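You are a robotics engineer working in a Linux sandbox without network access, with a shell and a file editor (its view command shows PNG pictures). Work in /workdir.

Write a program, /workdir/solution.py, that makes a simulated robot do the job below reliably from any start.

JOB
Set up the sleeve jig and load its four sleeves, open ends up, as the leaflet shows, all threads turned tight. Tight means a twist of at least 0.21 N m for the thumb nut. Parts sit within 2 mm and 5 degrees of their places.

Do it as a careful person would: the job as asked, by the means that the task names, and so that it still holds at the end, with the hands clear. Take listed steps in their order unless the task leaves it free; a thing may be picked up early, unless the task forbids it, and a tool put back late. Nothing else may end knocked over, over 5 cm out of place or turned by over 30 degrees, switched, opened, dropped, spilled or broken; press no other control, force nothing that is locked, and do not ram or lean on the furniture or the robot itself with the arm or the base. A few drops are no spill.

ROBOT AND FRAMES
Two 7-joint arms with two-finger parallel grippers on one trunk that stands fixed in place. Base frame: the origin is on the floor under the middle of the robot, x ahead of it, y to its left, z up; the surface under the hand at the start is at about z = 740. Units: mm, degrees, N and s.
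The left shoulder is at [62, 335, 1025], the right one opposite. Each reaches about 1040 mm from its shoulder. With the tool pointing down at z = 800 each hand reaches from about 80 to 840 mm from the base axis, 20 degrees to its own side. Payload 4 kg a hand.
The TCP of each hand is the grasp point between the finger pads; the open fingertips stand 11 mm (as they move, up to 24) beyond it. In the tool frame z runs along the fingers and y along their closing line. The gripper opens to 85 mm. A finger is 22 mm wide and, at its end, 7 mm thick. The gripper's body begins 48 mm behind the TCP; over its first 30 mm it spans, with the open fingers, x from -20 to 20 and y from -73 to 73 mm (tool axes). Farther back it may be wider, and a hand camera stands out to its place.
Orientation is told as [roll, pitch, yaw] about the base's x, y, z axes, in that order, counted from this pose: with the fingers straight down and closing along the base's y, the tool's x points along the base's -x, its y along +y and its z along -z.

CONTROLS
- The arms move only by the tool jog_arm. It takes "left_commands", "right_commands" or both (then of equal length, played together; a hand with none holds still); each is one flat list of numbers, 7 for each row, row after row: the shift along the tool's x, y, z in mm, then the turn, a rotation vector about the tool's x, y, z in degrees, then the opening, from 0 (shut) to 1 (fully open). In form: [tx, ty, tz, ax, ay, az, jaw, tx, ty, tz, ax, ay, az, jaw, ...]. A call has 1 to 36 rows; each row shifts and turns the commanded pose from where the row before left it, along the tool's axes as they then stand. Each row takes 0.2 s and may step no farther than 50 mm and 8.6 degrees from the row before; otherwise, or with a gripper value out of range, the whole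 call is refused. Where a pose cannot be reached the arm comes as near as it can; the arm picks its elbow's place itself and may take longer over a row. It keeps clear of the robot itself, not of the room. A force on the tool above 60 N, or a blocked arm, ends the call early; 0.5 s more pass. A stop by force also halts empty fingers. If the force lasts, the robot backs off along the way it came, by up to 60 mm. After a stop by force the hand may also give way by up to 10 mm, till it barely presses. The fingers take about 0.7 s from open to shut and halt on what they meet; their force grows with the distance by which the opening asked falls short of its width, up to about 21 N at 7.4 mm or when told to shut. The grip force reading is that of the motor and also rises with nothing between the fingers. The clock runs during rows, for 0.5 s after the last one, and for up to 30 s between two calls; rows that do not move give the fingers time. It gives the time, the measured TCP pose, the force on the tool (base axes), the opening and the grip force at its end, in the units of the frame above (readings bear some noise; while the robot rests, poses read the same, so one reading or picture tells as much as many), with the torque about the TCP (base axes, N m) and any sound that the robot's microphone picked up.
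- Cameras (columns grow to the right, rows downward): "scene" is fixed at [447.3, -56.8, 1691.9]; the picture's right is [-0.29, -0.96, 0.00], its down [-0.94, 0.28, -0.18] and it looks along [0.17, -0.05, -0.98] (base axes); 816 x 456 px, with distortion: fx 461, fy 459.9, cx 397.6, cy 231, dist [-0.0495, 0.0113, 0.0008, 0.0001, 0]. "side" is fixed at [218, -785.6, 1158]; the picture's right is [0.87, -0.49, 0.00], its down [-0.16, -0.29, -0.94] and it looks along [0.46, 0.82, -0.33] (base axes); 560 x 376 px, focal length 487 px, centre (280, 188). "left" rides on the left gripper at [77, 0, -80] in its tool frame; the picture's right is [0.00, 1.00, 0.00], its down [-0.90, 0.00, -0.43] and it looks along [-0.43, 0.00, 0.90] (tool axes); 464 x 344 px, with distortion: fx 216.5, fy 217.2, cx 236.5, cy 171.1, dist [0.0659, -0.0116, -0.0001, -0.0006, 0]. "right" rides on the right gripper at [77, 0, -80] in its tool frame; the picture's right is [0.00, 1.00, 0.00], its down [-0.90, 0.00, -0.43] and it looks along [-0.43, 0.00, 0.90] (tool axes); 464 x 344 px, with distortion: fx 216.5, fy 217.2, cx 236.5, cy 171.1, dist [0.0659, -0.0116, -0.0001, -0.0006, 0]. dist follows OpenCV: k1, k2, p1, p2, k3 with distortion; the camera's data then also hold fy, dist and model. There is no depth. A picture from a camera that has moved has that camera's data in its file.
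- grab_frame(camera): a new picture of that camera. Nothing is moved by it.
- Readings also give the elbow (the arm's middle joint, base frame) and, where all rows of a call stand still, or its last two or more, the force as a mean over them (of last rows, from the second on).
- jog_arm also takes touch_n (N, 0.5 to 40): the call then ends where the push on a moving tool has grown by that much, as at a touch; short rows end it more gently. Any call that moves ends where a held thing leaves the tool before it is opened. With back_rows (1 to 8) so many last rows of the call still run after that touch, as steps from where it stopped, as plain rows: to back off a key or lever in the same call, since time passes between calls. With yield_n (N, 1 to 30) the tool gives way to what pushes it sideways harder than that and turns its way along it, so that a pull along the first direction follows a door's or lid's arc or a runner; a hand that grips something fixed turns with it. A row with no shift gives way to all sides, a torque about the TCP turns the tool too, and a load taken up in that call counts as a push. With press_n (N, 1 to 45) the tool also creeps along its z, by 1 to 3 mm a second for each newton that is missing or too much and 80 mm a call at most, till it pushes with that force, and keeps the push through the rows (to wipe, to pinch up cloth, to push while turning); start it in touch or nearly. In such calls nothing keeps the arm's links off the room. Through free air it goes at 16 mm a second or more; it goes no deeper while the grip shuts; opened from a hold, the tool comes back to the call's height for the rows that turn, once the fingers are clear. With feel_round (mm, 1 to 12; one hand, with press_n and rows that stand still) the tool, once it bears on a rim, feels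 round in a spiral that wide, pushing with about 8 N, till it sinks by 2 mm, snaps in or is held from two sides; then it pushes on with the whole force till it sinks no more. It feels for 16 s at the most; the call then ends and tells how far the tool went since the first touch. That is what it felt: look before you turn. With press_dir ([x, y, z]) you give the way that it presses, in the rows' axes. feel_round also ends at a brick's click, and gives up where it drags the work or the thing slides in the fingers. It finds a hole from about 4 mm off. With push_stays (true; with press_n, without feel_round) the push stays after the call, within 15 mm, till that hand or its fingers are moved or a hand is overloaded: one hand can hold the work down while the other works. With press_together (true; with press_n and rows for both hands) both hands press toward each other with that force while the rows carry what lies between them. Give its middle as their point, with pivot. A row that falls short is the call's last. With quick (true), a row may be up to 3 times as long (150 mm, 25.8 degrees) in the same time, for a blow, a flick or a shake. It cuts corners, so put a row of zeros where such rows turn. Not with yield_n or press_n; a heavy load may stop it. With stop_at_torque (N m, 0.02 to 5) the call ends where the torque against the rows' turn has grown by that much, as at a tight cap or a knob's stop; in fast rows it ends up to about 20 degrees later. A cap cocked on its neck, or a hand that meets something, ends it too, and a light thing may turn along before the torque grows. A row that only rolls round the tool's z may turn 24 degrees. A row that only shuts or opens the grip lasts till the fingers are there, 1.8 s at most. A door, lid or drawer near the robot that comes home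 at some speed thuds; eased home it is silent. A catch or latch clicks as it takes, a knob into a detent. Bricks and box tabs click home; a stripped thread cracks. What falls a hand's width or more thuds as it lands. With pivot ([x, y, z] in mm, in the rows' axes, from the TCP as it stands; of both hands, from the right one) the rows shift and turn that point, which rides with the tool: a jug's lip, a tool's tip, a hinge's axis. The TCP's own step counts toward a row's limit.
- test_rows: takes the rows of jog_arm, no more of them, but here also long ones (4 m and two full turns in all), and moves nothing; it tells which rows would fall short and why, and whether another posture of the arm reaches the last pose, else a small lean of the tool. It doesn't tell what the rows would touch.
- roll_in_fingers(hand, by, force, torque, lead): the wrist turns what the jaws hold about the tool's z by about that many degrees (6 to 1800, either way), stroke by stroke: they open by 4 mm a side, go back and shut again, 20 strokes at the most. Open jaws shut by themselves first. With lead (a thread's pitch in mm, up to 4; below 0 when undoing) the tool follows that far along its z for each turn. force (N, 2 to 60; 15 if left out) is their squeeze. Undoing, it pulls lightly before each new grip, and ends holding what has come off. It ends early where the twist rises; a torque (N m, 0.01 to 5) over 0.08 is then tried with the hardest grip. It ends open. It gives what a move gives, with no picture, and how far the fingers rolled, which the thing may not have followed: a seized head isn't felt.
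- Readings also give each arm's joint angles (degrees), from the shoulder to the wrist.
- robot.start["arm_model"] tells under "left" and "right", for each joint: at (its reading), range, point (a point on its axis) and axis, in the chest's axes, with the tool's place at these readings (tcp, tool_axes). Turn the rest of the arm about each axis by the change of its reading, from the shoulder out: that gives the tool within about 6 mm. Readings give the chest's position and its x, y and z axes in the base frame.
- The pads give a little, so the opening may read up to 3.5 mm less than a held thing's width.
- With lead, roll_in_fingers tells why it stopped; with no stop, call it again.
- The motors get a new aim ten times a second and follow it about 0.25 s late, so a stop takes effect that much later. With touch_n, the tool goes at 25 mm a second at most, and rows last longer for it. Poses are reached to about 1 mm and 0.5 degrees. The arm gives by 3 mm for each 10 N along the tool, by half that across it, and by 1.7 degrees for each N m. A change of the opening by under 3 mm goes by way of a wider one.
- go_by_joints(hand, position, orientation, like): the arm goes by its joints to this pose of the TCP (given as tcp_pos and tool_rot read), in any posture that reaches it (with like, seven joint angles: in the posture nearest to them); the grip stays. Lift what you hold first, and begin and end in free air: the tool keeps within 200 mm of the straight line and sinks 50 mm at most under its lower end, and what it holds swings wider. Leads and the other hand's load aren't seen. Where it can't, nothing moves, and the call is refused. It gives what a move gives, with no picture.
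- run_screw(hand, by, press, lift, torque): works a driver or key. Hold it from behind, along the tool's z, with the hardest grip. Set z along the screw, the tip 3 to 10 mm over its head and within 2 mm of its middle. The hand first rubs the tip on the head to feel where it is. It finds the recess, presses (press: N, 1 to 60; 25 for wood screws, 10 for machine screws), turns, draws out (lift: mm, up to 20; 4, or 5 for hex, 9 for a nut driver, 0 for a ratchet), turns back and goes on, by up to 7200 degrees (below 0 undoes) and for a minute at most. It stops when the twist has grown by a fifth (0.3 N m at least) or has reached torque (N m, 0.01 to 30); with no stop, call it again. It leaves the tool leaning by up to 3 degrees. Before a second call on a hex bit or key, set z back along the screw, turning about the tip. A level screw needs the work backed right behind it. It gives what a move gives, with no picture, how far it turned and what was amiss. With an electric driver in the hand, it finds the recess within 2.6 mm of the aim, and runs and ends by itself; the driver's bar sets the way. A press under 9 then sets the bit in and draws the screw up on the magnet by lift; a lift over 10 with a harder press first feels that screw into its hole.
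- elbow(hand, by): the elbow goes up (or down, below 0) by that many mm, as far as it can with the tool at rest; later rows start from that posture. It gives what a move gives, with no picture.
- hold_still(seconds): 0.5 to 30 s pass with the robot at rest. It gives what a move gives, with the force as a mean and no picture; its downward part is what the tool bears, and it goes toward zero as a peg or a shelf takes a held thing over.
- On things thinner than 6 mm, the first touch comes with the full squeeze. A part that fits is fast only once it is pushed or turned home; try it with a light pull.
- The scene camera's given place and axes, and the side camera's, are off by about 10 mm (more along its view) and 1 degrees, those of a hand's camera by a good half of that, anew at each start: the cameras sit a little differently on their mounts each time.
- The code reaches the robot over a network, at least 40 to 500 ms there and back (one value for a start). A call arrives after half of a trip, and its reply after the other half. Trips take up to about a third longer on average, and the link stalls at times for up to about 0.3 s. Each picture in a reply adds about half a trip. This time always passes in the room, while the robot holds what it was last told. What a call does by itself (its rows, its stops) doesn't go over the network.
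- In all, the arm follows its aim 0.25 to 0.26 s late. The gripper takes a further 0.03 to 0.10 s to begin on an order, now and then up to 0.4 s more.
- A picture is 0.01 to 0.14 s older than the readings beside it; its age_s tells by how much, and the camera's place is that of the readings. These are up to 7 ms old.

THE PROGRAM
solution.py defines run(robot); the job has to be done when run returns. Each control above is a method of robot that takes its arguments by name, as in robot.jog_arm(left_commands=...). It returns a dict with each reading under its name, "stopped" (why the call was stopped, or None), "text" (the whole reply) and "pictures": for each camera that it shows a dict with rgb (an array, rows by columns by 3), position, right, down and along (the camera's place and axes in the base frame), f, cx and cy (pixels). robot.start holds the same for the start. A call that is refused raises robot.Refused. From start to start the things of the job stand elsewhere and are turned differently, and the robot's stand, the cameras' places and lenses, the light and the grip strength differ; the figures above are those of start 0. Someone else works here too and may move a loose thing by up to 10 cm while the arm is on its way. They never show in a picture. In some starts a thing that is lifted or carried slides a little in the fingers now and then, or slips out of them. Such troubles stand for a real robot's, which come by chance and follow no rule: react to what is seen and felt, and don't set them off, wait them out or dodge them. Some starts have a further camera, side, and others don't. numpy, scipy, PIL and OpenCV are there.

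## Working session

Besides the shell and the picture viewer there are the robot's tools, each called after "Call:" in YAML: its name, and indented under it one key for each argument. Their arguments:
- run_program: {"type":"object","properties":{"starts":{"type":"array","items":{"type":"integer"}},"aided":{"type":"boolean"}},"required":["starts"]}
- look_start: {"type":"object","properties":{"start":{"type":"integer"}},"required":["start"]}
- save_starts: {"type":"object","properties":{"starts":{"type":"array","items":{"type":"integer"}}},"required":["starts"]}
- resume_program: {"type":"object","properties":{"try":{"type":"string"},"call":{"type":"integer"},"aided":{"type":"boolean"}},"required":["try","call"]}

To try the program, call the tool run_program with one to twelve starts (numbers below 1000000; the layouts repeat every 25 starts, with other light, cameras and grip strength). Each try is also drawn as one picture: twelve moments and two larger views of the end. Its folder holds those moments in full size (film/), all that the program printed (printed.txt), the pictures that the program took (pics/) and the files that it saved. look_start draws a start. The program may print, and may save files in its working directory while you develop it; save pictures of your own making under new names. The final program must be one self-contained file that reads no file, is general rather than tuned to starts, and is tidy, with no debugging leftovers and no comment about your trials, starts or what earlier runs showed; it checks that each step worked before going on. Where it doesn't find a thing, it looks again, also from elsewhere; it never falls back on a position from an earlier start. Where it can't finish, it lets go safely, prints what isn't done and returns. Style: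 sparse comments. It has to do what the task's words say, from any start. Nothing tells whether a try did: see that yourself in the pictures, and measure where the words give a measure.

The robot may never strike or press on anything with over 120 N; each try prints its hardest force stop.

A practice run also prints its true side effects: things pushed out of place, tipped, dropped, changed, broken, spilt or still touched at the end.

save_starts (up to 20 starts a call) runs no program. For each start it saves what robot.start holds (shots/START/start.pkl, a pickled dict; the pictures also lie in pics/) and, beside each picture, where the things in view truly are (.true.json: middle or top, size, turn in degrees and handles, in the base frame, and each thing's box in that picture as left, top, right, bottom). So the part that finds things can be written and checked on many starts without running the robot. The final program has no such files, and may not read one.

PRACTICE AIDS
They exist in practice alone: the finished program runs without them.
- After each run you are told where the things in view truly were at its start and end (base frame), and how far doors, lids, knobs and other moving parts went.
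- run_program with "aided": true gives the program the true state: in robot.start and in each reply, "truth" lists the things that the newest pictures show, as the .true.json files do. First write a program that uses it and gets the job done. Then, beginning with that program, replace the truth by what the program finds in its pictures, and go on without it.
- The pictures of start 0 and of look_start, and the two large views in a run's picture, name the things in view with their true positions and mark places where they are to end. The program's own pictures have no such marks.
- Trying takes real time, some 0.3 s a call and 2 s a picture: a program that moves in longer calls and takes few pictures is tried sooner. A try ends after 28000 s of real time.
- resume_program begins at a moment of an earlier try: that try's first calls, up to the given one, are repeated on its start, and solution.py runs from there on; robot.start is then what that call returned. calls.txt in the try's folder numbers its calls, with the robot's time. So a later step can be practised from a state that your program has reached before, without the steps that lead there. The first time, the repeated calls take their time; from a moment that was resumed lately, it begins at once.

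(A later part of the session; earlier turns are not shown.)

```bash
cd /workdir; cat dev/p4b_find.py; cat dev/wrap.py; cat dev/off.py; cat dev/exp1.py
```

```text
def filled(views, kind, pose):
    """The part of the thing's body that shows its colour, in the view where that is largest."""
    return max(view.share(kind.colour, pose(0.8 * kind.surface())) for view in views)


def hidden(view, point, solids):
    sight = np.linspace(point, view.camera.pos, 60)
    return any(solid.distance(sight).min() < 0 for solid in solids)


def sightings(view, kind, bench, solids):
    """Places on the bench where a patch of this part's colour and about its size is seen."""
    for pixel, area in blobs(view, kind.colour):
        place = view.on_level(pixel, bench + min(kind.height / 2, kind.radius + 2))
        offset = view.camera.local(place)
        size = area / view.focal.prod() * offset[2] ** 3 / norm(offset)
        if 0.3 < size / (kind.width * max(kind.height, 20)) < 1.9 and not hidden(view, place, solids):
            yield place


def fit_near(views, kind, pose, reach):
    """Fits a part that has moved, at most, along the level that it is on."""
    _, pose = search(views, kind.outline, [pose], grid(steps(reach, 1), steps(reach, 1), [0]))
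    return refine(views, kind.outline, pose, [3, 3, 0.3, 0.3, 0.3, 0])


def fit_bridge(views, guess, wide):
    rolls, pitches, heights = ((steps(45, 15), (-5, 0, 5), steps(12, 4)) if wide else ([0], [0], [0]))
    poses = [guess.nudged(np.r_[0, 0, 0, pitch, 0, yaw], guess.rot) @ Pose([0, 0, 0], turn(roll * Y))
             for roll in rolls for pitch in pitches for yaw in (-1, 0, 1)]
    _, pose = search(views, BRIDGE.outline, poses, grid(steps(6, 2), steps(6, 3), heights) @ guess.rot.T)
    return refine(views, BRIDGE.outline, pose, [4, 4, 4, 3, 8, 2], pose.rot)


def spot_bridge(views, jig, leaflet):
    def allowed(places):
        return (leaflet.distance(places) > 12) & (jig.local(places)[..., 1] > -330)
    chart = Chart(views, jig.pos, jig.pos[2] + BENCH + 20)
    score, pose = chart.best_match([(0, 0, 9, 135)], [(-24, 0, 4, 135), (24, 0, 4, 135), (0, 156, 12, 5), (0, -156, 12, 5)],
                                   np.arange(-90, 90, 2), allowed)
    return pose if score > 0.25 else None


def spot_leaflet(views, jig):
    """The middle of the leaflet's lower edge."""
    def allowed(places):
        local = jig.local(places)
        return (local[..., 0] > 70) & (np.abs(local[..., 1]) < 200)
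    chart = Chart(views, jig.pos, jig.pos[2] + BENCH + 3)
    score, pose = chart.best_match([(8, 0, 6, 200), (50, 0, 20, 180)], [(-6, 0, 4, 200), (6, 225, 4, 10), (6, -225, 4, 10)],
                                   np.arange(-24, 25, 1.5), allowed)
    return pose if score > 0.2 else None


def fit_holder(views, jig):
    _, pose = search(views, holder_outline, [jig @ Pose(HOLDER)], grid(steps(24, 1.5), steps(24, 1.5), [0]))
    return refine(views, holder_outline, pose, [3, 3, 0.5, 0, 0, 2])


def identify(view, kind, place, bench):
    """The best-fitting way for a round part to rest on the bench near this place, with its score."""
    def fit(pose):
        pose, support = fit_near([view], kind, pose, 6)
        return support * filled([view], kind, pose), pose
    pixel = view.project(place)
    return fit(Pose(view.on_level(pixel, bench + kind.height / 2)))


def fit_held(view, load):
    """The held part's pose in the tool frame, allowing for a slide or a twist between the pads."""
    kind, tool = load.kind, view.tool
    pads = Pose([0, 0, 14])
    poses = [tool @ pads @ Pose([0, 0, 0], turn(tilt * Y)) @ pads.inverse() @ load.pose for tilt in steps(24, 3)]
    spread = np.array([2, 0.4, 2, 5, 1.5, 0.3] if kind is BRIDGE else [1, 0.4, 1.5, 0.5, 1.5, 0.5])
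    best = refine([view], kind.outline, tool @ load.pose, spread, tool.rot)
    _, slid = search([view], kind.outline, poses, grid(steps(8, 1), [0], steps(12, 1)) @ tool.rot.T)
    other = refine([view], kind.outline, slid, spread, tool.rot)
    pose, support = other if other[1] > best[1] + 0.08 else best
    return tool.inverse() @ pose, support


# ---- development wrapper ----
import pickle as _pk, time as _tm, traceback as _tb
np.set_printoptions(precision=1, suppress=True, linewidth=200)
class _Rec:
    def __init__(s, robot):
        s._r = robot; s.start = robot.start; s.Refused = robot.Refused; s.log = [('start', {}, s._strip(robot.start))]; s.n = 0
        s.f = open('calls.log', 'w'); s.truth = None
    def _strip(s, rep):
        return {k: ({c: {a: b for a, b in p.items() if a != 'rgb'} for c, p in v.items()} if k == 'pictures' else v) for k, v in rep.items()}
    def __getattr__(s, name):
        def call(**k):
            rep = getattr(s._r, name)(**k); s.n += 1
            s.log.append((name, k, s._strip(rep)))
            h = k.get('hand') or k.get('camera') or ('left' if 'left_commands' in k else 'right')
            ex = {a: (b[:110] if isinstance(b, str) else b) for a, b in rep.items() if not a.startswith(('left_', 'right_', 'chest', 'stopped in', 'stops so')) and a not in ('text', 'pictures', 'truth', 'clock', 'taken') and b is not None and 'joints allow' not in a}
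            o = {a: b for a, b in k.items() if 'commands' not in a and a not in ('hand', 'camera')}
            if h + '_tcp_pos' in rep:
                g = lambda a: str(rep[h + '_' + a]).replace(',', '')
                print(s.n, rep['clock'], h[0], name[:4], o or '', g('tcp_pos'), g('tool_rot'), 'F', g('wrist_force'), 'Tz', rep[h + '_ft_torque'][2], 'o', g('opening'), 'j7', rep[h + '_joint angles'][6], ex or '', file=s.f, flush=True)
            else:
                print(s.n, h[0], name, ex or '', file=s.f, flush=True)
            if 'truth' in rep: s.truth = rep['truth']
            return rep
        return call
_real_run = run
def run(robot):
    global _REC
    _REC = r = _Rec(robot); t = _tm.time()
    try: _real_run(r)
    finally:
        _pk.dump(r.log, open('log.pkl', 'wb')); print('real time', round(_tm.time() - t), 'cpu', round(_tm.process_time()))
def _dbg(*a):
    print(f'[{_REC.n} {_REC.clock():.0f}]', *[round(float(x), 2) if isinstance(x, float) else x for x in a], flush=True)
def _truth(kind, pose):
    t = _REC.truth
    if not t: return ''
    t = [q for q in (t['things'] if isinstance(t, dict) else t) if q['name'] == kind.name]
    if not t: return 'truth: none'
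    q = min(t, key=lambda q: norm(q['centre'] - pose.pos))
    return f"truth-est {np.array(q['centre']) - pose.pos} tilt {q['tilt']} yaw {q['yaw']}"
_Rec.clock = lambda s: next(r['clock'] for _, _, r in s.log[::-1] if 'clock' in r)
import sys,glob,pickle,cv2,numpy as np,time
def code(*names):
    g={'__name__':'sol'}
    exec(compile(''.join(open('/workdir/dev/'+n).read() for n in names),'sol','exec'),g); return g
np.set_printoptions(precision=2,suppress=True,linewidth=200)
def frames(run,g):
    """[(call number, hand, picture, tool pose, opening)] and the log"""
    log=pickle.load(open(f'/workdir/runs/{run}/log.pkl','rb'))
    files=[f for f in sorted(glob.glob(f'/workdir/runs/{run}/pics/*.png'),key=lambda f:int(f.split('/')[-1].split('_')[0])) if not f.split('/')[-1].startswith('000_')]
    out=[]; last=log[0][2]
    for n,(name,k,rep) in enumerate(log):
        if 'left_tcp_pos' in rep: last=rep
        if name=='grab_frame':
            h=k['camera']; pic=dict(rep['pictures'][h]); f=files[len(out)]; pic['rgb']=cv2.imread(f)[:,:,::-1].copy(); pic['file']=f
            if h not in('left','right'): out.append((n,h,pic,None,None)); continue
            rot=g['Rotation'].from_euler('xyz',last[h+'_tool_rot'],degrees=True).as_matrix()@g['TOOL_DOWN']
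            out.append((n,h,pic,g['Pose'](last[h+'_tcp_pos'],rot),last[h+'_opening']))
    return out,log
def things(log,upto=None):
    T={}
    for name,k,rep in log[:upto]:
        t=rep.get('truth')
        if t:
            for q in (t['things'] if isinstance(t,dict) else t): T[q['name'],tuple(q['centre'])]=q
    return list(T.values())
def show(v,items=(),sc=2,mask=False):
    im=cv2.resize(np.clip(v.raw[:,:,::-1],0,255).astype(np.uint8),None,fx=sc,fy=sc,interpolation=cv2.INTER_CUBIC)
    if mask:
        cs,_=cv2.findContours(cv2.resize(v.free.astype(np.uint8),im.shape[1::-1],interpolation=0),cv2.RETR_LIST,cv2.CHAIN_APPROX_NONE); cv2.drawContours(im,cs,-1,(0,255,255),1)
    for o,p in items:
        for u in v.trace(o,p)[1]: cv2.circle(im,(int(round((u[0]+.5)*sc-.5)),int(round((u[1]+.5)*sc-.5))),1 if sc>2 else 0,(255,0,255),-1)
    return im
def colours(v):
    im=np.zeros(v.raw.shape,np.uint8)
    for k,c in dict(bench=(0,90,0),grey=(200,200,200),brass=(0,255,255),copper=(0,120,255),red=(0,0,255),blue=(255,0,0)).items(): im[v.colours[k]]=c
    return im
def tile(ims,cols,out='/tmp/m.png'):
    h=max(i.shape[0] for i in ims); w=max(i.shape[1] for i in ims)
    W=np.zeros((h*((len(ims)+cols-1)//cols),w*cols,3),np.uint8)
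    for k,i in enumerate(ims): W[h*(k//cols):h*(k//cols)+i.shape[0],w*(k%cols):w*(k%cols)+i.shape[1]]=i
    cv2.imwrite(out,W)
def _things():
    t = _REC.truth; return t['things'] if isinstance(t, dict) else t
def _real_run(robot):
    job = Job(robot); R, L = job.hands
    job.get_bearings(); J = job.jig
    first = J.pos[1] > -100
    job.travel(R, Pose(J([-100, -60, 100]), tool_rot(-60)))
    if first:
        def rows(k, **o):
            R.read(robot.jog_arm(right_commands=[float(v) for r in k for v in (*r, 0, 0, 0, 1)], **o))
        for s in (1, -1) * 3: rows([(0, 0, 3 * s)] * 5 + [(0, 0, 0)], touch_n=5)
        for s in (1, -1) * 3: rows([(0.3 * s, 0, 0), (0, 0, 0)])
        for s in (1, -1) * 3: rows([(0, 0, 2 * s), (0, 0, 0)])
        for s in (1, -1) * 2: rows([(0, 0, 0)] * 4, press_n=6, press_dir=[0, 0, s])
        for s in (1, -1) * 2: rows([(0, 0, 0)] * 4, press_n=6, press_dir=[0, 0, s], yield_n=3)
        R.lose_aim(); R.move(R.aim + 10 * Z)
    drops = ([(7, (-150, -130), 25), (8, (-150, -20), 25), (9, (-40, -100), 5), (0, (-130, 90), 40), (1, (-44, 10), 10), (5, (-200, 150), 50)] if first else
             [(8, (-170, -100), 25), (7, (-20, 10), 10), (10, (-52, -90), 5), (0, (-46, 60), 0), (1, (-140, 40), 50), (2, (-62, 120), 20)])
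    for k, (x, y), lean in drops:
        for _ in range(2):
            try:
                hand = job.pick(job.slots[k])
                kind = hand.load.kind
                p = J([x, y, 85 + kind.height / 2]); job.travel(hand, hand.drawn_in(Pose(p, hand.facing(p, 90, lean))))
                hand.open(70); job.loose.append(Thing(kind, Pose(J([x, y, -30]))))
                job.loose[-1].kind = NUT
                hand.play([hand.aim] * 5)
                break
            except Setback as e:
                _dbg(e); job.recover()
        job.loose = [t for t in job.loose if t.pose.pos[2] != J([0, 0, -30])[2] and not (t.kind is NUT and abs(t.pose.pos[2] - 755) < 1)]
    T = {}
    for hand, x, y, yaw in ((R, -60, 120, 90), (R, -60, -110, 90), (R, -150, -60, 20), (L, -60, 150, 90)):
        job.look_down(hand, J([x, y, 215]), yaw)
        for q in _things(): T[q['name'], tuple(q['centre'])] = q
    for q in T.values(): _dbg(q['name'], J.local(q['centre']), q['tilt'], q['yaw'])
    for q in T.values():
        c = np.array(q['centre']); l = J.local(c)
        if (q['tilt'] > 8 or (abs(l[0]) < 60 and abs(l[1]) < 150)) and c[2] > 700 and 'bridge' not in q['name']:
            hand = R if c[1] < 30 else L
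            for w in (20, 110, 200, 290):
                r = hand.facing(c, w, 0); p = Pose(c - 85 * r[:, 2] + 55 * r[:, 0], r); p.pos[2] = max(p.pos[2], J.pos[2] + 68)
                if hand.reaches(p):
                    try: hand.jaw = 60; job.look_from(hand, p)
                    except Setback as e: _dbg(e)
```

```bash
cd /workdir; cat dev/p5_job.py
```

```text
class Job:
    APPROACH = 65.0
    THREAD_LEAD = 1.25
    TWIST = 0.32

    def __init__(self, robot):
        self.hands = self.right, self.left = Hand(robot, "right"), Hand(robot, "left")
        self.jig = self.holder = self.leaflet = None
        self.fixed, self.loose = [], []
        bridge_top = POST_SHOULDER + BRIDGE.height
        self.bridge = Slot(BRIDGE, 0, POST_SHOULDER, STUD_TOP, 25)
        self.slots = ([Slot(NESTS[colour], y, POCKET_FLOOR, 0, 40) for y, colour, _ in STATIONS] + [self.bridge]
                      + [Slot(NUT, y, bridge_top, STUD_TOP, 4) for y in POSTS]
                      + [Slot(SLEEVES[metal], y, NEST_FLOOR, bridge_top, 55) for y, _, metal in STATIONS])

    @property
    def bench(self):
        return self.jig.pos[2] + BENCH

    def fitted(self):
        return [slot.thing for slot in self.slots if slot.thing]

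    def solids(self, but=None):
        return self.fixed + [thing for thing in self.loose + self.fitted() if thing is not but]

    # Moving about

    def route(self, hand, goal):
        """The lowest way to the goal that keeps the hand and its load clear of everything."""
        start, solids = hand.aim, self.solids()
        if not solids:
            return [goal]
        cloud = hand_cloud(round(max(hand.jaw, hand.opening)))
        if hand.load:
            cloud = np.vstack([cloud, hand.load.pose(hand.load.kind.surface())])

        def room(pose):
            return gaps(pose(cloud), solids, 20.0).min()
        ends = [(pose.pos, room(pose)) for pose in (start, goal)]

        def shortfall(pose):
            return min([16.0] + [gap - 1.5 + 0.1 * norm(pose.pos - end) for end, gap in ends]) - room(pose)
        routes = [[goal]]
        for back, rise in itertools.product((0, 90), (0, 25, 55, 90, 140)):
            level = max(start.pos[2], goal.pos[2]) + rise
            via = [hand.drawn_in(pose + (level - pose.pos[2]) * Z + -back * X) for pose in (start, goal)]
            routes.append([pose for pose, end in zip(via, (start, goal)) if norm(pose.pos - end.pos) > 3] + [goal])
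        best = (np.inf, None)
        for goals in routes:
            best = min(best, (max(map(shortfall, hand.course(goals, 16))), goals), key=lambda option: option[0])
            if best[0] <= 0:
                break
        if best[0] > 9:
            raise Setback("there is no clear way for the hand")
        return best[1]

    def park(self, hand):
        if not hand.parked:
            hand.move(*self.route(hand, Pose([330, 430 * hand.side, 1000], tool_rot(90 * hand.side))))
            hand.parked = True

    def travel(self, hand, goal):
        self.park(self.left if hand is self.right else self.right)
        hand.parked = False
        hand.move(*self.route(hand, goal))

    def look_from(self, hand, pose):
        self.travel(hand, hand.drawn_in(pose))
        return hand.look()

    def look_down(self, hand, place, yaw=90):
        hand.jaw = 85.0
        return self.look_from(hand, Pose(place, tool_rot(hand.side * yaw)))

    # Finding things

    def find_jig(self):
        for place in ((560, -60, 1020), (560, -280, 1020), (520, 120, 1020), (420, -100, 1060), (640, -200, 1040)):
            view = self.look_down(self.right, place)
            self.jig = spot_jig(view, 740 - BENCH)
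            if self.jig:
                self.lay_out(self.jig @ Pose(HOLDER), self.jig @ Pose([170, 0, BENCH]))
                return view
        raise Setback("the jig was not found")

    def lay_out(self, holder, leaflet_edge):
        self.holder, self.leaflet = holder, leaflet_solid(leaflet_edge)
        self.fixed = fixtures(self.jig, holder) + [self.leaflet, leaflet_solid(self.jig @ Pose([170, -570, BENCH]))]

    def calibrate(self, hand, views, stances):
        for extra in (stances, ((150, 20), (60, 25), (240, 15))):
            for winding, lean in extra:
                rot = hand.facing(self.jig.pos, winding, lean)
                views.append(self.look_from(hand, Pose(self.jig.pos - 125 * rot[:, 2], rot)))
            hand.mount, hand.jig, agreement = calibrate(views, self.jig, hand is self.left)
            _dbg('calibrated', hand.name, hand.mount, hand.jig.pos, bearing(hand.jig.rot[:, 0]), agreement)
            for view in views:
                view.remount(hand.mount)
            if agreement > 0.65:
                return
        raise Setback(f"the {hand.name} camera could not be calibrated on the jig")

    def get_bearings(self):
        right = [self.find_jig(), self.look_down(self.right, self.jig([-20, 170, 215]))]
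        self.calibrate(self.right, right, ((200, 10), (110, 35), (20, 10), (20, 35)))
        self.jig = self.right.jig
        holder_view = self.look_down(self.right, self.jig(HOLDER) + 140 * Z)
        left = [self.look_down(self.left, self.jig([-20, 220, 215]))]
        self.calibrate(self.left, left, ((200, 20), (110, 35), (25, 20)))
        holder, support = fit_holder([holder_view], self.jig)
        edge = spot_leaflet(right + left, self.jig)
        _dbg('holder', self.jig.local(holder.pos), support, 'leaflet', edge and self.jig.local(edge.pos))
        self.lay_out(holder, edge or self.jig @ Pose([170, 0, BENCH]))
        self.read_holder(holder_view)
        self.take_stock(right + left + [holder_view])

    def read_holder(self, view):
        for hole in HOLDER_HOLES:
            pose = self.holder @ Pose(hole + (HOLE_FLOOR + 32.5) * Z)
            kind = SLEEVES["copper" if filled([view], SLEEVES["copper"], pose) > 0.25 else "aluminium"]
            if fit_near([view], kind, pose, 1)[1] > 0.3 and self.is_new(pose.pos, kind):
                self.loose.append(Thing(kind, pose))

    def is_new(self, place, kind):
        return all(thing.distance(place) > 6 for thing in self.loose + self.fitted() if thing.kind is kind)

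    def notice(self, views):
        """Forgets loose things whose places show bare bench and adds the round parts seen instead."""
        for view, thing in itertools.product(views, self.loose):
            if view.share("bench", thing.pose(0.6 * thing.kind.surface())) > 0.75 and thing in self.loose:
                _dbg('gone', thing.kind.name, thing.pose.pos)
                self.loose.remove(thing)
        found = [(*identify(view, kind, place, self.bench), kind) for view in views for kind in (*NESTS.values(), NUT)
                 for place in sightings(view, kind, self.bench, self.fixed + self.fitted()) if self.is_new(place, kind)]
        for score, pose, kind in sorted(found, key=lambda fit: -fit[0]):
            if score > 0.25 and self.is_new(pose.pos, kind):
                _dbg('noticed', kind.name, pose.pos, pose.axis, score)
                self.loose.append(Thing(kind, pose))

    def take_stock(self, views):
        self.notice(views)
        if not any(thing.kind is BRIDGE for thing in self.loose + self.fitted()):
            guess = spot_bridge(views, self.jig, self.leaflet)
            pose, support = fit_bridge(views, guess, True) if guess else (None, 0)
            _dbg('bridge', pose and pose.pos, pose and turn_of(pose.rot), support)
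            if support > 0.45:
                self.loose.append(Thing(BRIDGE, pose))

    def search_for(self, kind):
        views = []
        for hand, x, y, yaw in ((self.right, -20, 120, 90), (self.right, -20, -110, 90), (self.right, 30, -60, 180),
                                (self.right, -150, -60, 20), (self.left, -20, 200, 90), (self.left, 30, 200, 170),
                                (self.left, -150, 200, 20), (self.left, -20, 0, 90)):
            views.append(self.look_down(hand, self.jig([x, y, 215]), yaw))
            self.read_holder(views[-1])
            if len(views) > 1:
                self.take_stock(views)
            if any(thing.kind is kind for thing in self.loose):
                return
        raise Setback(f"no {kind.name} was found")

    def examine(self, thing, view):
        """Corrects a loose thing's pose from a close view."""
        kind = thing.kind
        if kind is BRIDGE:
            _, pose = search([view], kind.outline, [thing.pose], grid(steps(4, 1), steps(110, 2), [0]) @ thing.pose.rot.T)
            pose, support = refine([view], kind.outline, pose, [3, 3, 0.7, 1, 1, 2], pose.rot)
        elif norm(self.holder.local(thing.pose.pos)) < 40:
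            pose, support = refine([view], kind.outline, thing.pose, [0.5, 0.5, 0.2, 0.7, 0.7, 0])
        else:
            pose, support = fit_near([view], kind, thing.pose, 9)
        _dbg('examined', kind.name, pose.pos, pose.axis, support, filled([view], kind, pose), _truth(kind, pose))
        if support < 0.35 or filled([view], kind, pose) < 0.2:
            self.loose.remove(thing)
            self.notice([view])
            raise Setback(f"the {kind.name} is not where it was seen")
        thing.pose = pose
        self.notice([view])

    # Taking and setting down

    def plan_grip(self, slot):
        """The cheapest (hand, thing, tool pose, opening) for fetching a part to the slot."""
        options = []
        for thing, hand in itertools.product(self.loose, self.hands):
            if thing.kind is slot.kind:
                for tool, cost in grasps(thing, self.bench):
                    if hand.reaches(tool):
                        cost += 8 * hand.parked + 0.04 * abs(hand.winding(tool) - hand.winding(hand.aim))
                        options.append((cost + 0.01 * norm(tool.pos - hand.aim.pos), hand, thing, tool))
        best, direct = (np.inf, None), {}
        for cost, hand, thing, tool in sorted(options, key=lambda option: option[0]):
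            load = held(thing, tool)
            key = (hand.name, *np.round(load.pose.axis, 2), *np.round(load.pose.pos / 4))
            if key not in direct:
                direct[key] = bool(self.ways_in(hand, slot, load))
            cost += 0 if direct[key] else 100
            for spare, extra in ((18, 0), (11, 12), (7, 30)):
                opening = thing.kind.width + spare
                if cost + extra < best[0]:
                    cloud = hand_cloud(opening)
                    sweep = np.vstack([tool(cloud - back * Z) for back in (0, 22, 44, self.APPROACH)])
                    total = cost + extra + crowding(sweep, self.solids(thing))
                    best = min(best, (total, (hand, thing, tool, opening)), key=lambda option: option[0])
        if best[1] is None:
            raise Setback(f"the {slot.kind.name} cannot be gripped where it is")
        _dbg('grip plan', best[1][0].name, best[1][2].pos, yaw_and_lean(best[1][2].rot), best[1][3], best[0])
        return best[1]

    def pick(self, slot):
        if not any(thing.kind is slot.kind for thing in self.loose):
            self.search_for(slot.kind)
        for _ in range(3):
            hand, thing, tool, opening = self.plan_grip(slot)
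            hand.jaw, before = opening, thing.pose
            self.examine(thing, self.look_from(hand, tool + -self.APPROACH * tool.axis))
            shift = thing.pose.pos - before.pos
            tool = thing.pose @ before.inverse() @ tool if thing.kind is BRIDGE else tool + shift
            if norm(shift) < 6 and crowding(tool(hand_cloud(opening)), self.solids(thing)) < np.inf:
                break
        else:
            raise Setback(f"the {slot.kind.name} keeps changing its place")
        hand.move(tool + -35 * tool.axis)
        if hand.feel(tool, 5) and norm(hand.pose.pos - tool.pos) > 3:
            self.loose.remove(thing)
            raise Setback(f"the fingers met something beside the {slot.kind.name}")
        hand.shut()
        self.loose.remove(thing)
        if not -3.5 < hand.opening - thing.kind.width < 3:
            raise Setback(f"the fingers missed the {slot.kind.name}")
        hand.load = held(thing, hand.pose)
        hand.move(hand.aim + 40 * Z, step=12)
        return hand

    def ways_in(self, hand, slot, load):
        return [tool for tool in seatings(hand.jig @ slot.seat, load)
                if lean_of(tool) < slot.max_lean and hand.reaches(tool + slot.depth * Z)]

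    def roomiest(self, hand, tools):
        cloud = hand_cloud(hand.load.kind.width + 9)
        costs = [crowding(tool(cloud), self.solids()) + 0.05 * abs(hand.winding(tool) - hand.winding(hand.aim))
                 + 0.1 * max(0, norm(hand.to_wrist(tool)) - 650) for tool in tools]
        return tools[np.argmin(costs)] if min(costs, default=np.inf) < np.inf else None

    def let_go(self, hand):
        hand.open(hand.opening + 9)
        hand.move(hand.aim + 55 * unit(Z - hand.aim.axis), step=20)

    def set_aside(self, hand):
        """Puts the held part on a bare piece of bench that both hands reach."""
        load = hand.load
        kind = load.kind
        spots = [Pose([x, y, self.bench + kind.height / 2], self.jig.rot) for x in self.jig.pos[0] - np.arange(130, 260, 40)
                 for y in steps(200, 40)]
        spots.sort(key=lambda spot: 0.1 * norm(spot.pos - [450, 0, self.bench])
                   - gaps(spot(kind.surface()), self.solids()[1:], 55.0).min())
        for spot, drop in itertools.product(spots[:5], (0, 4, 8)):
            tool = self.roomiest(hand, [tool for tool in seatings(spot + drop * Z, load) if hand.reaches(tool)])
            if tool:
                self.travel(hand, tool + 25 * Z)
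                hand.feel(tool + -(drop + 8) * Z, 3, 3)
                self.let_go(hand)
                self.loose.append(Thing(kind, Pose(spot.pos, frame_along(Z, bearing(spot.rot[:, 0])))))
                return
        raise Setback(f"there is no room to set the {kind.name} down")

    # Fitting

    def sight(self, hand, slot):
        """Measures the held part and its seat in one picture; returns the tool pose that joins them."""
        view = hand.look()
        before = hand.load.pose
        hand.load.pose, support = fit_held(view, hand.load)
        jig, agreement = refine([view], jig_outline, hand.jig, [0.7, 0.7, 0.1, 0, 0, 0.1])
        seat = (jig if agreement > 0.4 else hand.jig) @ slot.seat
        _dbg('held', slot.kind.name, hand.load.pose.pos - before.pos, turn_of(hand.load.pose.rot @ before.rot.T), support,
             _truth(slot.kind, hand.pose @ hand.load.pose), 'jig', jig.pos - hand.jig.pos, agreement)
        return nearest_seating(seat, hand.load, hand.aim)

    def push_down(self, hand, tool, slack):
        """Lowers the part until it bears; True if it is then within `slack` of its seat."""
        gap = np.inf
        for force in (5, 9, 12, 12):
            hand.feel(hand.aim + (tool.pos[2] - 5 - hand.aim.pos[2]) * Z, force, 3)
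            before, gap = gap, hand.pose.pos[2] - tool.pos[2]
            _dbg('gap', gap, hand.force)
            if gap < slack or gap > before - 0.5:
                break
        return gap < slack

    def seat(self, hand, slot, tool):
        slack = slot.depth - 0.3 if slot.kind is NUT else 1.5
        self.travel(hand, tool + (slot.depth + 14) * Z)
        for attempt in range(3):
            tool = self.sight(hand, slot)
            above = tool + (slot.depth + 3) * Z
            hand.move(above)
            hand.settle(above)
            if self.push_down(hand, tool, slack + (slot.kind is NUT)):
                return
            if attempt:
                hand.feel_for_hole(4)
                if self.push_down(hand, tool, slack):
                    return
            hand.move(hand.aim + (above.pos[2] + 11 - hand.aim.pos[2]) * Z, step=8)
        raise Setback(f"the {slot} does not go in")

    def tighten(self, hand):
        for _ in range(3):
            reply = hand.screw(1800, self.THREAD_LEAD, self.TWIST)
            _dbg(reply["text"][-700:])
            if reply["stopped"]:
                break

    def is_seated(self, hand, slot, view):
        seat = hand.jig @ slot.seat
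        _, pose = search([view], slot.kind.outline, [seat], grid([0], [0], np.arange(-3, 14)), self.rim(slot))
        pose, support = refine([view], slot.kind.outline, pose, [0.4, 0.4, 3, 0.5, 0.5, 0.1], floor=self.rim(slot))
        _dbg('seated?', slot, pose.pos - seat.pos, support, filled([view], slot.kind, pose), _truth(slot.kind, pose))
        return True

    def rim(self, slot):
        return self.jig.pos[2] + (0 if slot.kind in NESTS.values() else POST_SHOULDER + 10 * (slot.kind is not BRIDGE)) - 1

    def fit(self, slot):
        hand = self.pick(slot)
        tool = self.roomiest(hand, self.ways_in(hand, slot, hand.load))
        if tool is None:
            return self.set_aside(hand)
        self.seat(hand, slot, tool)
        if slot.kind is NUT:
            self.tighten(hand)
        self.let_go(hand)
        if self.is_seated(hand, slot, hand.look()):
            slot.thing = Thing(slot.kind, self.jig @ slot.seat)

    def recover(self):
        for hand in self.hands:
            if hand.load:
                hand.move(hand.aim + 30 * Z, step=10)
                self.set_aside(hand)
            elif not hand.parked:
                hand.open(max(hand.opening + 8, hand.jaw))
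                hand.move(hand.drawn_in(hand.aim + 55 * unit(Z - hand.aim.axis)), step=20)

    def do(self):
        self.get_bearings()
        for slot in self.slots:
            for _ in range(5):
                try:
                    _dbg('-----', slot)
                    self.fit(slot)
                except Setback as setback:
                    print(f"{slot}: {setback}")
                    self.recover()
                if slot.thing:
                    break
        for hand in self.hands:
            self.park(hand)


def run(robot):
    Job(robot).do()
```

View /workdir/start0/pics/000_scene.png

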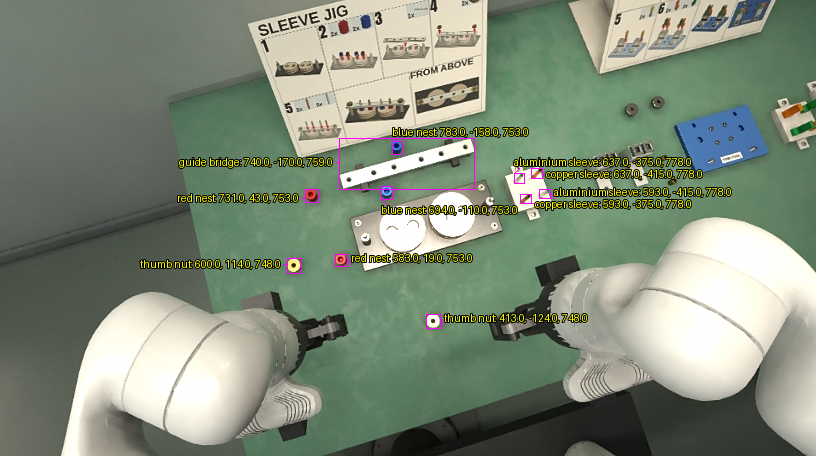

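```bash
cd /workdir; ls runs/009_start22 runs/009_start22/pics runs/009_start4/pics runs/008_start0; cat runs/009_start22/printed.txt | tail -50; cat runs/009_start4/printed.txt | tail -40
```

```text
runs/008_start0:
calls.log
calls.txt
film
film.png
log.pkl
pics
printed.txt
solution.py

runs/009_start22:
calls.log
calls.txt
film
film.png
log.pkl
pics
printed.txt
solution.py

runs/009_start22/pics:
000_left.json
000_left.png
000_right.json
000_right.png
000_scene.json
000_scene.png
000_side.json
000_side.png
004_right.json
004_right.png
006_right.json
006_right.png
009_right.json
009_right.png
011_right.json
011_right.png
014_right.json
014_right.png
016_right.json
016_right.png
019_right.json
019_right.png
023_left.json
023_left.png
025_left.json
025_left.png
028_left.json
028_left.png
030_left.json
030_left.png
068_right.json
068_right.png
079_right.json
079_right.png
084_right.json
084_right.png
095_right.json
095_right.png
106_right.json
106_right.png
117_right.json
117_right.png
127_right.json
127_right.png
132_right.json
132_right.png
142_right.json
142_right.png
144_right.json
144_right.png
147_right.json
147_right.png
150_left.json
150_left.png
154_right.json
154_right.png
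156_right.json
156_right.png
158_right.json
158_right.png
160_right.json
160_right.png
164_right.json
164_right.png
166_right.json
166_right.png
168_right.json
168_right.png
170_right.json
170_right.png
174_right.json
174_right.png
176_right.json
176_right.png
178_right.json
178_right.png
180_right.json
180_right.png
184_right.json
184_right.png
186_right.json
186_right.png
188_right.json
188_right.png
190_right.json
190_right.png
194_left.json
194_left.png
196_left.json
196_left.png
198_left.json
198_left.png
200_left.json
200_left.png

runs/009_start4/pics:
000_left.json
000_left.png
000_right.json
000_right.png
000_scene.json
000_scene.png
000_side.json
000_side.png
004_right.json
004_right.png
006_right.json
006_right.png
009_right.json
009_right.png
011_right.json
011_right.png
014_right.json
014_right.png
016_right.json
016_right.png
019_right.json
019_right.png
023_left.json
023_left.png
025_left.json
025_left.png
028_left.json
028_left.png
030_left.json
030_left.png
036_right.json
036_right.png
048_right.json
048_right.png
059_right.json
059_right.png
070_right.json
070_right.png
081_right.json
081_right.png
096_right.json
096_right.png
110_right.json
110_right.png
120_right.json
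120_right.png
123_right.json
123_right.png
125_right.json
125_right.png
128_left.json
128_left.png
132_right.json
132_right.png
134_right.json
134_right.png
136_right.json
136_right.png
139_right.json
139_right.png
141_right.json
141_right.png
143_right.json
143_right.png
146_right.json
146_right.png
148_right.json
148_right.png
150_right.json
150_right.png
153_right.json
153_right.png
155_right.json
155_right.png
157_right.json
157_right.png
161_right.json
161_right.png
163_right.json
163_right.png
165_right.json
165_right.png
167_right.json
167_right.png
171_right.json
171_right.png
173_right.json
173_right.png
175_right.json
175_right.png
177_right.json
177_right.png
[13 29] calibrated right [-3.   3.3 12.4  0.6  0.2 -0.9] [605.3 -70.  785. ] 0.09 0.74
[24 62] calibrated left [-0.5 -4.5 12.5  0.6 -0.4 -0. ] [606.  -70.5 783.6] 0.09 0.77
[24 62] holder [   9.3 -224.5  -19.3] 0.62 leaflet [219.6   0.3 -44.1]
[24 62] noticed blue nest [429.3 -65.3 753. ] [ 0. -0.  1.] 0.75
[24 62] noticed blue nest [687.4 157.4 753. ] [-0.  0.  1.] 0.74
[24 62] noticed red nest [ 499.7 -118.6  753. ] [-0.  0.  1.] 0.7
[24 62] noticed thumb nut [465.2  14.5 748. ] [ 0. -0.  1.] 0.67
[24 62] noticed red nest [695.1 -53.6 753. ] [-0. -0.  1.] 0.66
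[24 62] noticed thumb nut [669.3 205.7 748. ] [ 0. -0.  1.] 0.58
[24 62] bridge [740.1 -69.6 759.7] [-0.1 -1.9  0.3] 0.51
[53 129] grip plan right [ 636.4 -273.8  820.5] (np.float64(-75.00000000000003), array([-0.8, -0.6,  0. ])) 26.0 2.24
[55 132] examined aluminium sleeve [ 636.8 -274.3  781.3] [-0.  0.  1.] 0.39 1.0 truth-est [ 0.2 -0.7 -3.3] tilt 0 yaw 90.0
[62 147] grip plan right [ 592.4 -274.2  820.1] (np.float64(-90.00000000000001), array([-0.8, -0.6,  0. ])) 26.0 2.05
[64 150] examined copper sleeve [ 593.1 -274.7  780.8] [-0.  0.  1.] 0.34 0.65 truth-est [-0.1 -0.3 -2.8] tilt 0 yaw 90.0
[64 150] the copper sleeve is not where it was seen
[66 154] grip plan right [ 636.8 -313.8  821.1] (np.float64(-90.00000000000001), array([-0.8, -0.6,  0. ])) 26.0 1.51
[68 156] examined copper sleeve [ 637.4 -314.4  781.8] [-0.  0.  1.] 0.45 0.79 truth-est [-0.4 -0.6 -3.8] tilt 0 yaw 90.0
[75 171] grip plan right [ 592.8 -314.2  820.7] (np.float64(-90.00000000000001), array([-0.8, -0.6,  0. ])) 26.0 2.87
[77 174] examined aluminium sleeve [ 593.8 -314.7  781.4] [-0.  0.  1.] 0.51 1.0 truth-est [-0.8 -0.3 -3.4] tilt 0 yaw 90.0
[84 188] grip plan right [429.3 -65.3 777.4] (np.float64(-59.99999999999999), array([ 0.,  0., -0.])) 40.0 2.35
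[86 192] examined blue nest [430.4 -64.4 753. ] [-0.  0.  1.] 0.8 0.99 truth-est [-0.4  0.4  0. ] tilt 0 yaw 165.0
[86 192] gone thumb nut [455.6 -90.6 753.9]
[93 207] grip plan right [ 499.7 -118.5  777.4] (np.float64(-59.99999999999999), array([-0.1, -0. ,  0. ])) 40.0 1.9
[95 211] examined red nest [ 499.4 -118.   752.9] [-0.  0.  1.] 0.8 0.83 truth-est [-0.4 -0.   0.1] tilt 0 yaw -129.0
[102 225] grip plan right [475.5  19.4 769.9] (np.float64(29.999999999999996), array([ 0., -0.,  0.])) 46.0 6.84
[104 231] examined thumb nut [465.8  15.3 752.5] [0. 0. 1.] 0.33 1.0 truth-est [-0.8  0.7 -4.5] tilt 0 yaw -118.0
[104 231] noticed blue nest [504.8  51.9 753. ] [-0. -0.  1.] 0.8
[104 231] the thumb nut is not where it was seen
[106 235] grip plan right [465.2  14.5 765.3] (np.float64(29.999999999999993), array([ 0.,  0., -0.])) 46.0 8.81
[108 237] examined thumb nut [465.1  15.1 748. ] [ 0. -0.  1.] 0.59 0.88 truth-est [-0.1  0.9 -0. ] tilt 0 yaw -118.0
[124 272] blue nest [-100.4  122.5  -29.4] 0 -177.0
[124 272] aluminium sleeve [-114.9 -132.3  -41.7] 90 115.0
[124 272] red nest [-101.8 -110.4  -34.6] 90 -63.0
[124 272] copper sleeve [ -12.7 -204.9   -9.7] 0 91.0
[124 272] blue nest [ 81.7 227.3 -29.7] 0 139.0
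[124 272] aluminium sleeve [ -31.8 -100.6  -30.1] 90 28.0
[124 272] red nest [ 89.4  16.3 -32.7] 0 57.0
[124 272] copper sleeve [-78.6  79.6 -39.2] 90 -149.0
[124 272] guide bridge [134.4   0.1 -27.3] 0 -90.0
[124 272] thumb nut [-93.2 303.5 -26. ] 90 -102.0
[124 272] thumb nut [ 63.7 277.4 -33.8] 0 -70.0
[124 272] leaflet [319.5  -1.7  84.9] 0 -90.0
[124 272] gripper body [  -8.1 -394.8  -21.3] 0 -90.0
[124 272] gripper body [  -8.2 -474.8  -22.4] 0 -90.0
[124 272] centring bush [ -61.5 -539.4  -42.8] 0 90.0
[124 272] centring bush [  -6.5 -539.5  -43.3] 0 90.0
real time 453 cpu 44
[24 61] noticed red nest [605.9 -16.6 752.8] [-0. -0.  1.] 0.76
[24 61] noticed thumb nut [486.4 -55.1 747.8] [0. 0. 1.] 0.71
[24 61] noticed thumb nut [ 468.7 -136.5  747.8] [ 0. -0.  1.] 0.58
[24 61] noticed blue nest [746.9 118.4 752.8] [-0. -0.  1.] 0.58
[24 61] noticed blue nest [ 787.2 -146.5  752.8] [-0.  0.  1.] 0.53
[24 61] noticed red nest [724.7   8.1 752.8] [-0. -0.  1.] 0.5
[24 61] noticed thumb nut [ 674.1 -540.   747.8] [0. 0. 1.] 0.26
[24 61] bridge [ 740.1 -219.3  758.9] [ 0.  -1.8  0.1] 0.69
[26 89] grip plan right [ 593.2 -424.2  817.6] (np.float64(-75.00000000000003), array([-0. , -0.3,  0. ])) 26.0 1.86
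[28 92] examined copper sleeve [ 593.3 -424.1  778.3] [-0.  0.  1.] 0.41 0.67 truth-est [-0.3 -0.9 -0.3] tilt 0 yaw 90.0
[35 106] grip plan right [ 593.4 -464.2  817.6] (np.float64(-105.0), array([-0. , -0.3,  0. ])) 26.0 2.36
[37 109] examined aluminium sleeve [ 593.2 -464.4  778.4] [ 0. -0.  1.] 0.67 1.0 truth-est [-0.2 -0.6 -0.4] tilt 0 yaw 90.0
[37 109] gone thumb nut [ 674.1 -540.   747.8]
[44 125] grip plan right [ 637.4 -464.1  817.8] (np.float64(-105.0), array([-0. , -0.3,  0. ])) 26.0 2.83
[46 128] examined copper sleeve [ 637.5 -463.9  778.5] [-0.  0.  1.] 0.44 0.64 truth-est [-0.5 -1.1 -0.5] tilt 0 yaw 90.0
[53 143] grip plan right [ 784.4 -145.7  778.7] (np.float64(-14.99938392314293), array([-2.6, -9.7,  0. ])) 40.0 15.43
[55 147] examined blue nest [ 786.7 -146.7  752.8] [-0.  0.  1.] 0.52 0.99 truth-est [ 0.3 -0.3  0.2] tilt 0 yaw -136.0
[62 161] grip plan right [605.9 -16.6 777.2] (np.float64(-59.99999999999999), array([ 0., -0.,  0.])) 40.0 1.84
[64 163] examined red nest [606.3 -17.9 752.8] [-0.  0.  1.] 0.53 0.94 truth-est [-0.3 -0.1  0.2] tilt 0 yaw 52.0
[69 175] the right hand was stopped: out of reach
[74 187] grip plan right [435.4  40.  777.2] (np.float64(-45.000000000000014), array([ 0., -0.,  0.])) 40.0 0.55
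[76 189] examined red nest [435.3  40.3 752.8] [-0.  0.  1.] 0.57 0.88 truth-est [-1.3  0.7  0.2] tilt 0 yaw 67.0
[81 200] the right hand was stopped: out of reach
[86 212] grip plan right [742.  115.6 779.5] (np.float64(-150.00119598406732), array([ 10. , -17.3,   0. ])) 40.0 26.96
[88 217] examined blue nest [746.8 118.5 752.8] [-0. -0.  1.] 0.62 1.0 truth-est [-0.8  0.5  0.2] tilt 0 yaw 82.0
[104 248] blue nest [-101.   131.8  -33.3] 90 -64.0
[104 248] aluminium sleeve [-32.5   4.5 -28.6] 90 76.0
[104 248] red nest [119.4 226.9 -32.2] 0 -164.0
[104 248] copper sleeve [ -96.4 -215.2  -40.4] 90 96.0
[104 248] blue nest [-80.9 -95.3 -33.5] 90 -19.0
[104 248] aluminium sleeve [  30.8 -205.8   -7. ] 0 90.0
[104 248] red nest [-170.5  260.1  -30.9] 0 67.0
[104 248] copper sleeve [-47.8 -90.5  -0.6] 0 108.0
[104 248] guide bridge [134.5  -1.2 -26.4] 0 -90.0
[104 248] thumb nut [-120.9  166.9  -36.2] 0 13.0
[104 248] thumb nut [-137.2   82.9  -36.1] 0 107.0
[104 248] leaflet [314.1  11.1  86.8] 0 -89.0
[104 248] gripper body [  -9.  -395.6  -15.9] 0 -90.0
[104 248] gripper body [  -9.4 -475.6  -15.9] 0 -90.0
real time 453 cpu 42
```

```bash
cd /workdir; cat runs/008_start0/printed.txt | head -150
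```

```text
[13 30] calibrated right [-1.8  5.5  6.  -0.6  0.2  0.6] [ 605.5 -169.9  785. ] -0.19 0.8
[24 64] calibrated left [ 1.6 -0.7 -6.2 -0.1  0.1 -0. ] [ 605.7 -169.4  785.4] -0.08 0.79
[24 64] holder [  11.  -225.4  -18.7] 0.76 leaflet [211.9   4.3 -42.5]
[24 64] noticed red nest [584.3  19.  753. ] [-0.  0.  1.] 0.9
[24 64] noticed blue nest [ 695.7 -111.5  753. ] [-0.  0.  1.] 0.83
[24 64] noticed thumb nut [601.4 114.3 748. ] [-0. -0.  1.] 0.81
[24 64] noticed blue nest [ 785.4 -160.1  753. ] [-0. -0.  1.] 0.72
[24 64] noticed red nest [733.4  41.8 753. ] [-0.  0.  1.] 0.7
[24 64] noticed thumb nut [ 415.  -122.8  748. ] [0. 0. 1.] 0.53
[24 64] bridge [ 740.8 -170.4  759.3] [ 0.4 -1.6  0. ] 0.73
[24 64] ----- blue nest 74 mm left of the middle
[24 64] grip plan right [ 695.7 -111.5  777.4] (np.float64(-14.999999999999996), array([-0., -0.,  0.])) 40.0 14.81
[27 98] examined blue nest [ 694.7 -110.5  753. ] [-0.  0.  1.] 0.82 0.96 truth-est [-0.7  0.5 -0. ] tilt 0 yaw -33.0
[33 111] held blue nest [-0.4 -0.4  0.6] [-0.  -0.4 -0. ] 0.85 truth-est [-0.6  0.3  1. ] tilt 0 yaw -33.0 jig [-0.6 -0.1 -0. ] 0.72
[39 120] gap -1.37 [-0.1 -0.6  4.1]
[42 124] seated? blue nest 74 mm left of the middle [-0.   0.3 -0.5] 0.79 0.76 truth-est [-0.7  0.6 -0.1] tilt 0 yaw -33.0
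[42 124] ----- red nest 30 mm left of the middle
[42 124] grip plan right [584.3  19.  777.4] (np.float64(-14.999999999999998), array([-0., -0.,  0.])) 40.0 2.07
[44 128] examined red nest [583.9  18.8 753. ] [-0.  0.  1.] 0.85 0.75 truth-est [-0.9  0.2  0. ] tilt 0 yaw 153.0
red nest 30 mm left of the middle: the fingers missed the red nest
[50 139] ----- red nest 30 mm left of the middle
[50 139] grip plan right [728.   43.2 779.8] (np.float64(-14.998962105580457), array([ -5.2, -19.4,   0. ])) 40.0 21.63
[52 142] examined red nest [732.5  42.6 753. ] [-0.  0.  1.] 0.79 0.78 truth-est [-1.5  0.4  0. ] tilt 0 yaw -24.0
[52 142] noticed red nest [633.5  36.3 753.1] [-0. -0.  1.] 0.75
red nest 30 mm left of the middle: the red nest slipped out of the fingers
[60 159] ----- red nest 30 mm left of the middle
[60 159] grip plan right [633.5  36.3 777.5] (np.float64(1.4357313685521162e-21), array([ 0., -0.,  0.])) 40.0 2.02
[62 162] examined red nest [633.4  35.6 753. ] [-0. -0.  1.] 0.8 0.74 truth-est [-0.4  0.4 -0. ] tilt 0 yaw 152.0
[62 162] noticed red nest [644.8 -70.3 753. ] [-0.  0.  1.] 0.34
[69 177] held red nest [-0.4 -0.2  1.1] [-0.1 -0.  -0. ] 0.81 truth-est [-0.9 -0.1  0.3] tilt 1 yaw 150.0 jig [-0.  -0.2 -0. ] 0.82
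[75 187] gap -0.26 [0.  0.  0.6]
[78 190] seated? red nest 30 mm left of the middle [-0.  -0.1 -0.5] 0.75 0.86 truth-est [-0.6 -0.1  0.2] tilt 0 yaw 149.0
[78 190] ----- blue nest 30 mm right of the middle
[78 190] grip plan right [ 782.5 -160.1  779. ] (np.float64(-0.0007891248128089076), array([  0., -10.,   0.])) 40.0 12.2
[80 194] examined blue nest [ 784.  -158.2  753. ] [-0. -0.  1.] 0.82 1.0 truth-est [-1.   0.2 -0. ] tilt 0 yaw 166.0
[86 207] held blue nest [-1.  -0.   0.5] [ 0.1  0.  -0. ] 0.88 truth-est [-1.9 -0.   0.2] tilt 0 yaw 166.0 jig [ 0.5 -0.1  0.1] 0.73
[89 213] gap -0.18 [ 1.  -0.6  1.4]
[92 216] seated? blue nest 30 mm right of the middle [0.  0.1 0.6] 0.75 0.79 truth-est [-0.4 -0.2 -0.4] tilt 0 yaw 166.0
[92 216] ----- red nest 74 mm right of the middle
red nest 74 mm right of the middle: the red nest cannot be gripped where it is
[94 228] ----- red nest 74 mm right of the middle
red nest 74 mm right of the middle: the red nest cannot be gripped where it is
[96 240] ----- red nest 74 mm right of the middle
red nest 74 mm right of the middle: the red nest cannot be gripped where it is
[98 252] ----- red nest 74 mm right of the middle
red nest 74 mm right of the middle: the red nest cannot be gripped where it is
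[100 263] ----- red nest 74 mm right of the middle
red nest 74 mm right of the middle: the red nest cannot be gripped where it is
[102 274] ----- guide bridge
[102 274] grip plan right [ 740.8 -170.5  772. ] (np.float64(-89.97810698306509), array([ 0.4,  0. , -0. ])) 48.0 7.55
[104 279] examined guide bridge [ 740.6 -169.5  759.8] [-0. -0.  1.] 0.81 1.0 truth-est [-0.6 -0.5 -0.8] tilt 0 yaw -90.0
[111 293] held guide bridge [-0.  -0.1  0.3] [ 1.2 -0.1  0. ] 0.69 truth-est [-0.  -0.2 -0.9] tilt 2 yaw -90.0 jig [-0.1 -0.2 -0. ] 0.3
[115 300] gap 15.12 [-0.4  0.9 -0.5]
[116 302] gap 9.22 [-0.4 -0.1  1.2]
[117 304] gap 9.12 [-0.2 -0.4  1.1]
[119 306] held guide bridge [-0.2 -0.1 -0.6] [2.4 3.5 0.5] 0.73 truth-est [ 0.1  0.2 -0.3] tilt 4 yaw -91.0 jig [ 0.  -0.4 -0. ] 0.24
[124 314] gap 8.38 [-0.6 -0.1 -1.2]
[125 317] gap 1.48 [-0.3  0.4  0.9]
[128 320] seated? guide bridge [ 0.4 -0.   1.1] 0.74 1.0 truth-est [ 0.2  0.1 -1.2] tilt 0 yaw -90.0
[128 320] ----- thumb nut 128 mm left of the middle
[128 320] grip plan right [ 415.  -122.8  765.4] (np.float64(-75.00000000000003), array([-0.,  0.,  0.])) 46.0 21.79
[130 326] examined thumb nut [ 413.3 -124.3  748.1] [0. 0. 1.] 0.6 0.92 truth-est [-0.3  0.3 -0.1] tilt 0 yaw 79.0
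[136 340] held thumb nut [-0.2  0.1  0.3] [-0.   0.4  0. ] 0.66 truth-est [ 0.1  0.8 -0. ] tilt 0 yaw 64.0 jig [-0.3  0.1  0. ] 0.2
[139 344] gap 4.95 [ 0.4 -0.2  0. ]
[140 408] ce: [0.8, -0.6, 0.1]
left_mean force: [0.16, -0.1, -0.07]
left_ft_torque: [0.01, -0.04, -0.03]
left_opening: 85.3
left_gripper_force: 0.0
left_joint angles: [-40.2, 1.0, -19.7, 114.6, 0.3, 64.4, 110.2]
left_elbow: [62.8, 339.0, 1447.9]
right_tcp_pos: [605.5, -41.6, 846.8]
right_tool_rot: [0.1, 0.7, 29.3]
right_wrist_force: [-0.1, -0.2, -0.7]
right_mean force: [-0.03, -0.04, 0.17]
right_ft_torque: [0.02, 0.01, -0.01]
right_opening: 41.7
right_gripper_force: 0.1
right_joint angles: [41.2, 54.4, 31.0, 62.2, -26.3, 70.6, -163.0]
right_elbow: [324.1, -107.9, 1264.7]
chest position: [0.0, -0.0, 1024.7]
chest axes: [[1.0, 0.0, 0.0], [0.0, 1.0, 0.0], [0.0, 0.0, 1.0]]
fingers rolled: 960.0
strokes: 6
[141 479] force: [0.0, -0.4, -0.1]
left_mean force: [0.0, 0.04, 0.0]
left_ft_torque: [-0.03, -0.01, 0.01]
left_opening: 85.3
left_gripper_force: 0.0
left_joint angles: [-40.1, 1.0, -19.7, 114.6, 0.3, 64.4, 110.2]
left_elbow: [62.8, 339.0, 1447.9]
right_tcp_pos: [605.7, -41.9, 844.4]
right_tool_rot: [1.1, 0.5, 29.0]
right_wrist_force: [1.0, -0.1, 0.8]
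right_mean force: [-0.07, -0.18, 0.07]
right_ft_torque: [-0.02, -0.04, 0.03]
right_opening: 41.3
right_gripper_force: 0.1
right_joint angles: [41.6, 54.7, 32.9, 62.7, -29.2, 70.7, -161.3]
right_elbow: [323.9, -106.0, 1267.3]
chest position: [0.0, -0.0, 1024.7]
chest axes: [[1.0, 0.0, 0.0], [0.0, 1.0, 0.0], [0.0, 0.0, 1.0]]
fingers rolled: 900.0
strokes: 6
[142 502] 7]
left_ft_torque: [-0.01, 0.0, 0.0]
left_opening: 85.3
left_gripper_force: 0.2
left_joint angles: [-40.1, 1.0, -19.7, 114.6, 0.3, 64.4, 110.2]
left_elbow: [62.8, 339.0, 1447.9]
right_tcp_pos: [605.5, -41.7, 844.1]
right_tool_rot: [-0.6, -0.5, -136.3]
right_wrist_force: [-0.4, -0.1, 0.0]
right_mean force: [-0.04, 0.09, -0.13]
right_ft_torque: [-0.02, 0.0, 0.0]
right_opening: 41.3
right_gripper_force: 0.1
right_joint angles: [22.8, 53.0, -10.8, 61.4, 8.9, 66.9, 10.8]
right_elbow: [372.7, -205.5, 1277.2]
chest position: [0.0, -0.0, 1024.7]
chest axes: [[1.0, 0.0, 0.0], [0.0, 1.0, 0.0], [0.0, 0.0, 1.0]]
fingers rolled: 31.0
strokes: 2
stopped: the twist at the wrist rose to the torque asked for
[145 505] seated? thumb nut 128 mm left of the middle [-0.5  0.5 -0.9] 0.7 1.0 truth-est [-0.3 -0.3 -0.2] tilt 0 yaw -28.0
[145 505] ----- thumb nut 128 mm right of the middle
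[145 505] grip plan right [601.4 114.3 765.4] (np.float64(-120.00000000000001), array([ 0., -0.,  0.])) 46.0 39.86
[147 509] examined thumb nut [600.1 114.2 748. ] [-0.  0.  1.] 0.67 0.93 truth-est [-0.1 -0.2 -0. ] tilt 0 yaw 58.0
[153 525] held thumb nut [-0.1  0.   0.3] [-0.   0.8  0. ] 0.75 truth-est [ 0.6 -0.3  0.6] tilt 1 yaw 87.0 jig [0.4 0.2 0. ] 0.51
[159 534] gap 7.14 [-1.2  0.1 -0.1]
[160 597] _force: [0.3, -0.4, 0.1]
left_mean force: [0.01, -0.28, 0.06]
left_ft_torque: [0.0, 0.01, -0.01]
left_opening: 85.3
left_gripper_force: 0.0
left_joint angles: [-40.0, 1.0, -19.6, 114.6, 0.3, 64.4, 110.2]
left_elbow: [62.8, 339.0, 1447.9]
right_tcp_pos: [604.8, -297.7, 848.9]
right_tool_rot: [0.1, 0.2, -10.2]
right_wrist_force: [-0.4, 0.3, 0.2]
right_mean force: [0.05, 0.03, 0.01]
right_ft_torque: [0.0, -0.01, 0.02]
right_opening: 42.1
right_gripper_force: 0.1
right_joint angles: [28.6, 49.6, 47.8, 82.3, -38.4, 65.4, -164.8]
right_elbow: [348.5, -178.9, 1295.3]
chest position: [0.0, -0.0, 1024.7]
chest axes: [[1.0, 0.0, 0.0], [0.0, 1.0, 0.0], [0.0, 0.0, 1.0]]
fingers rolled: 1000.0
strokes: 6
```

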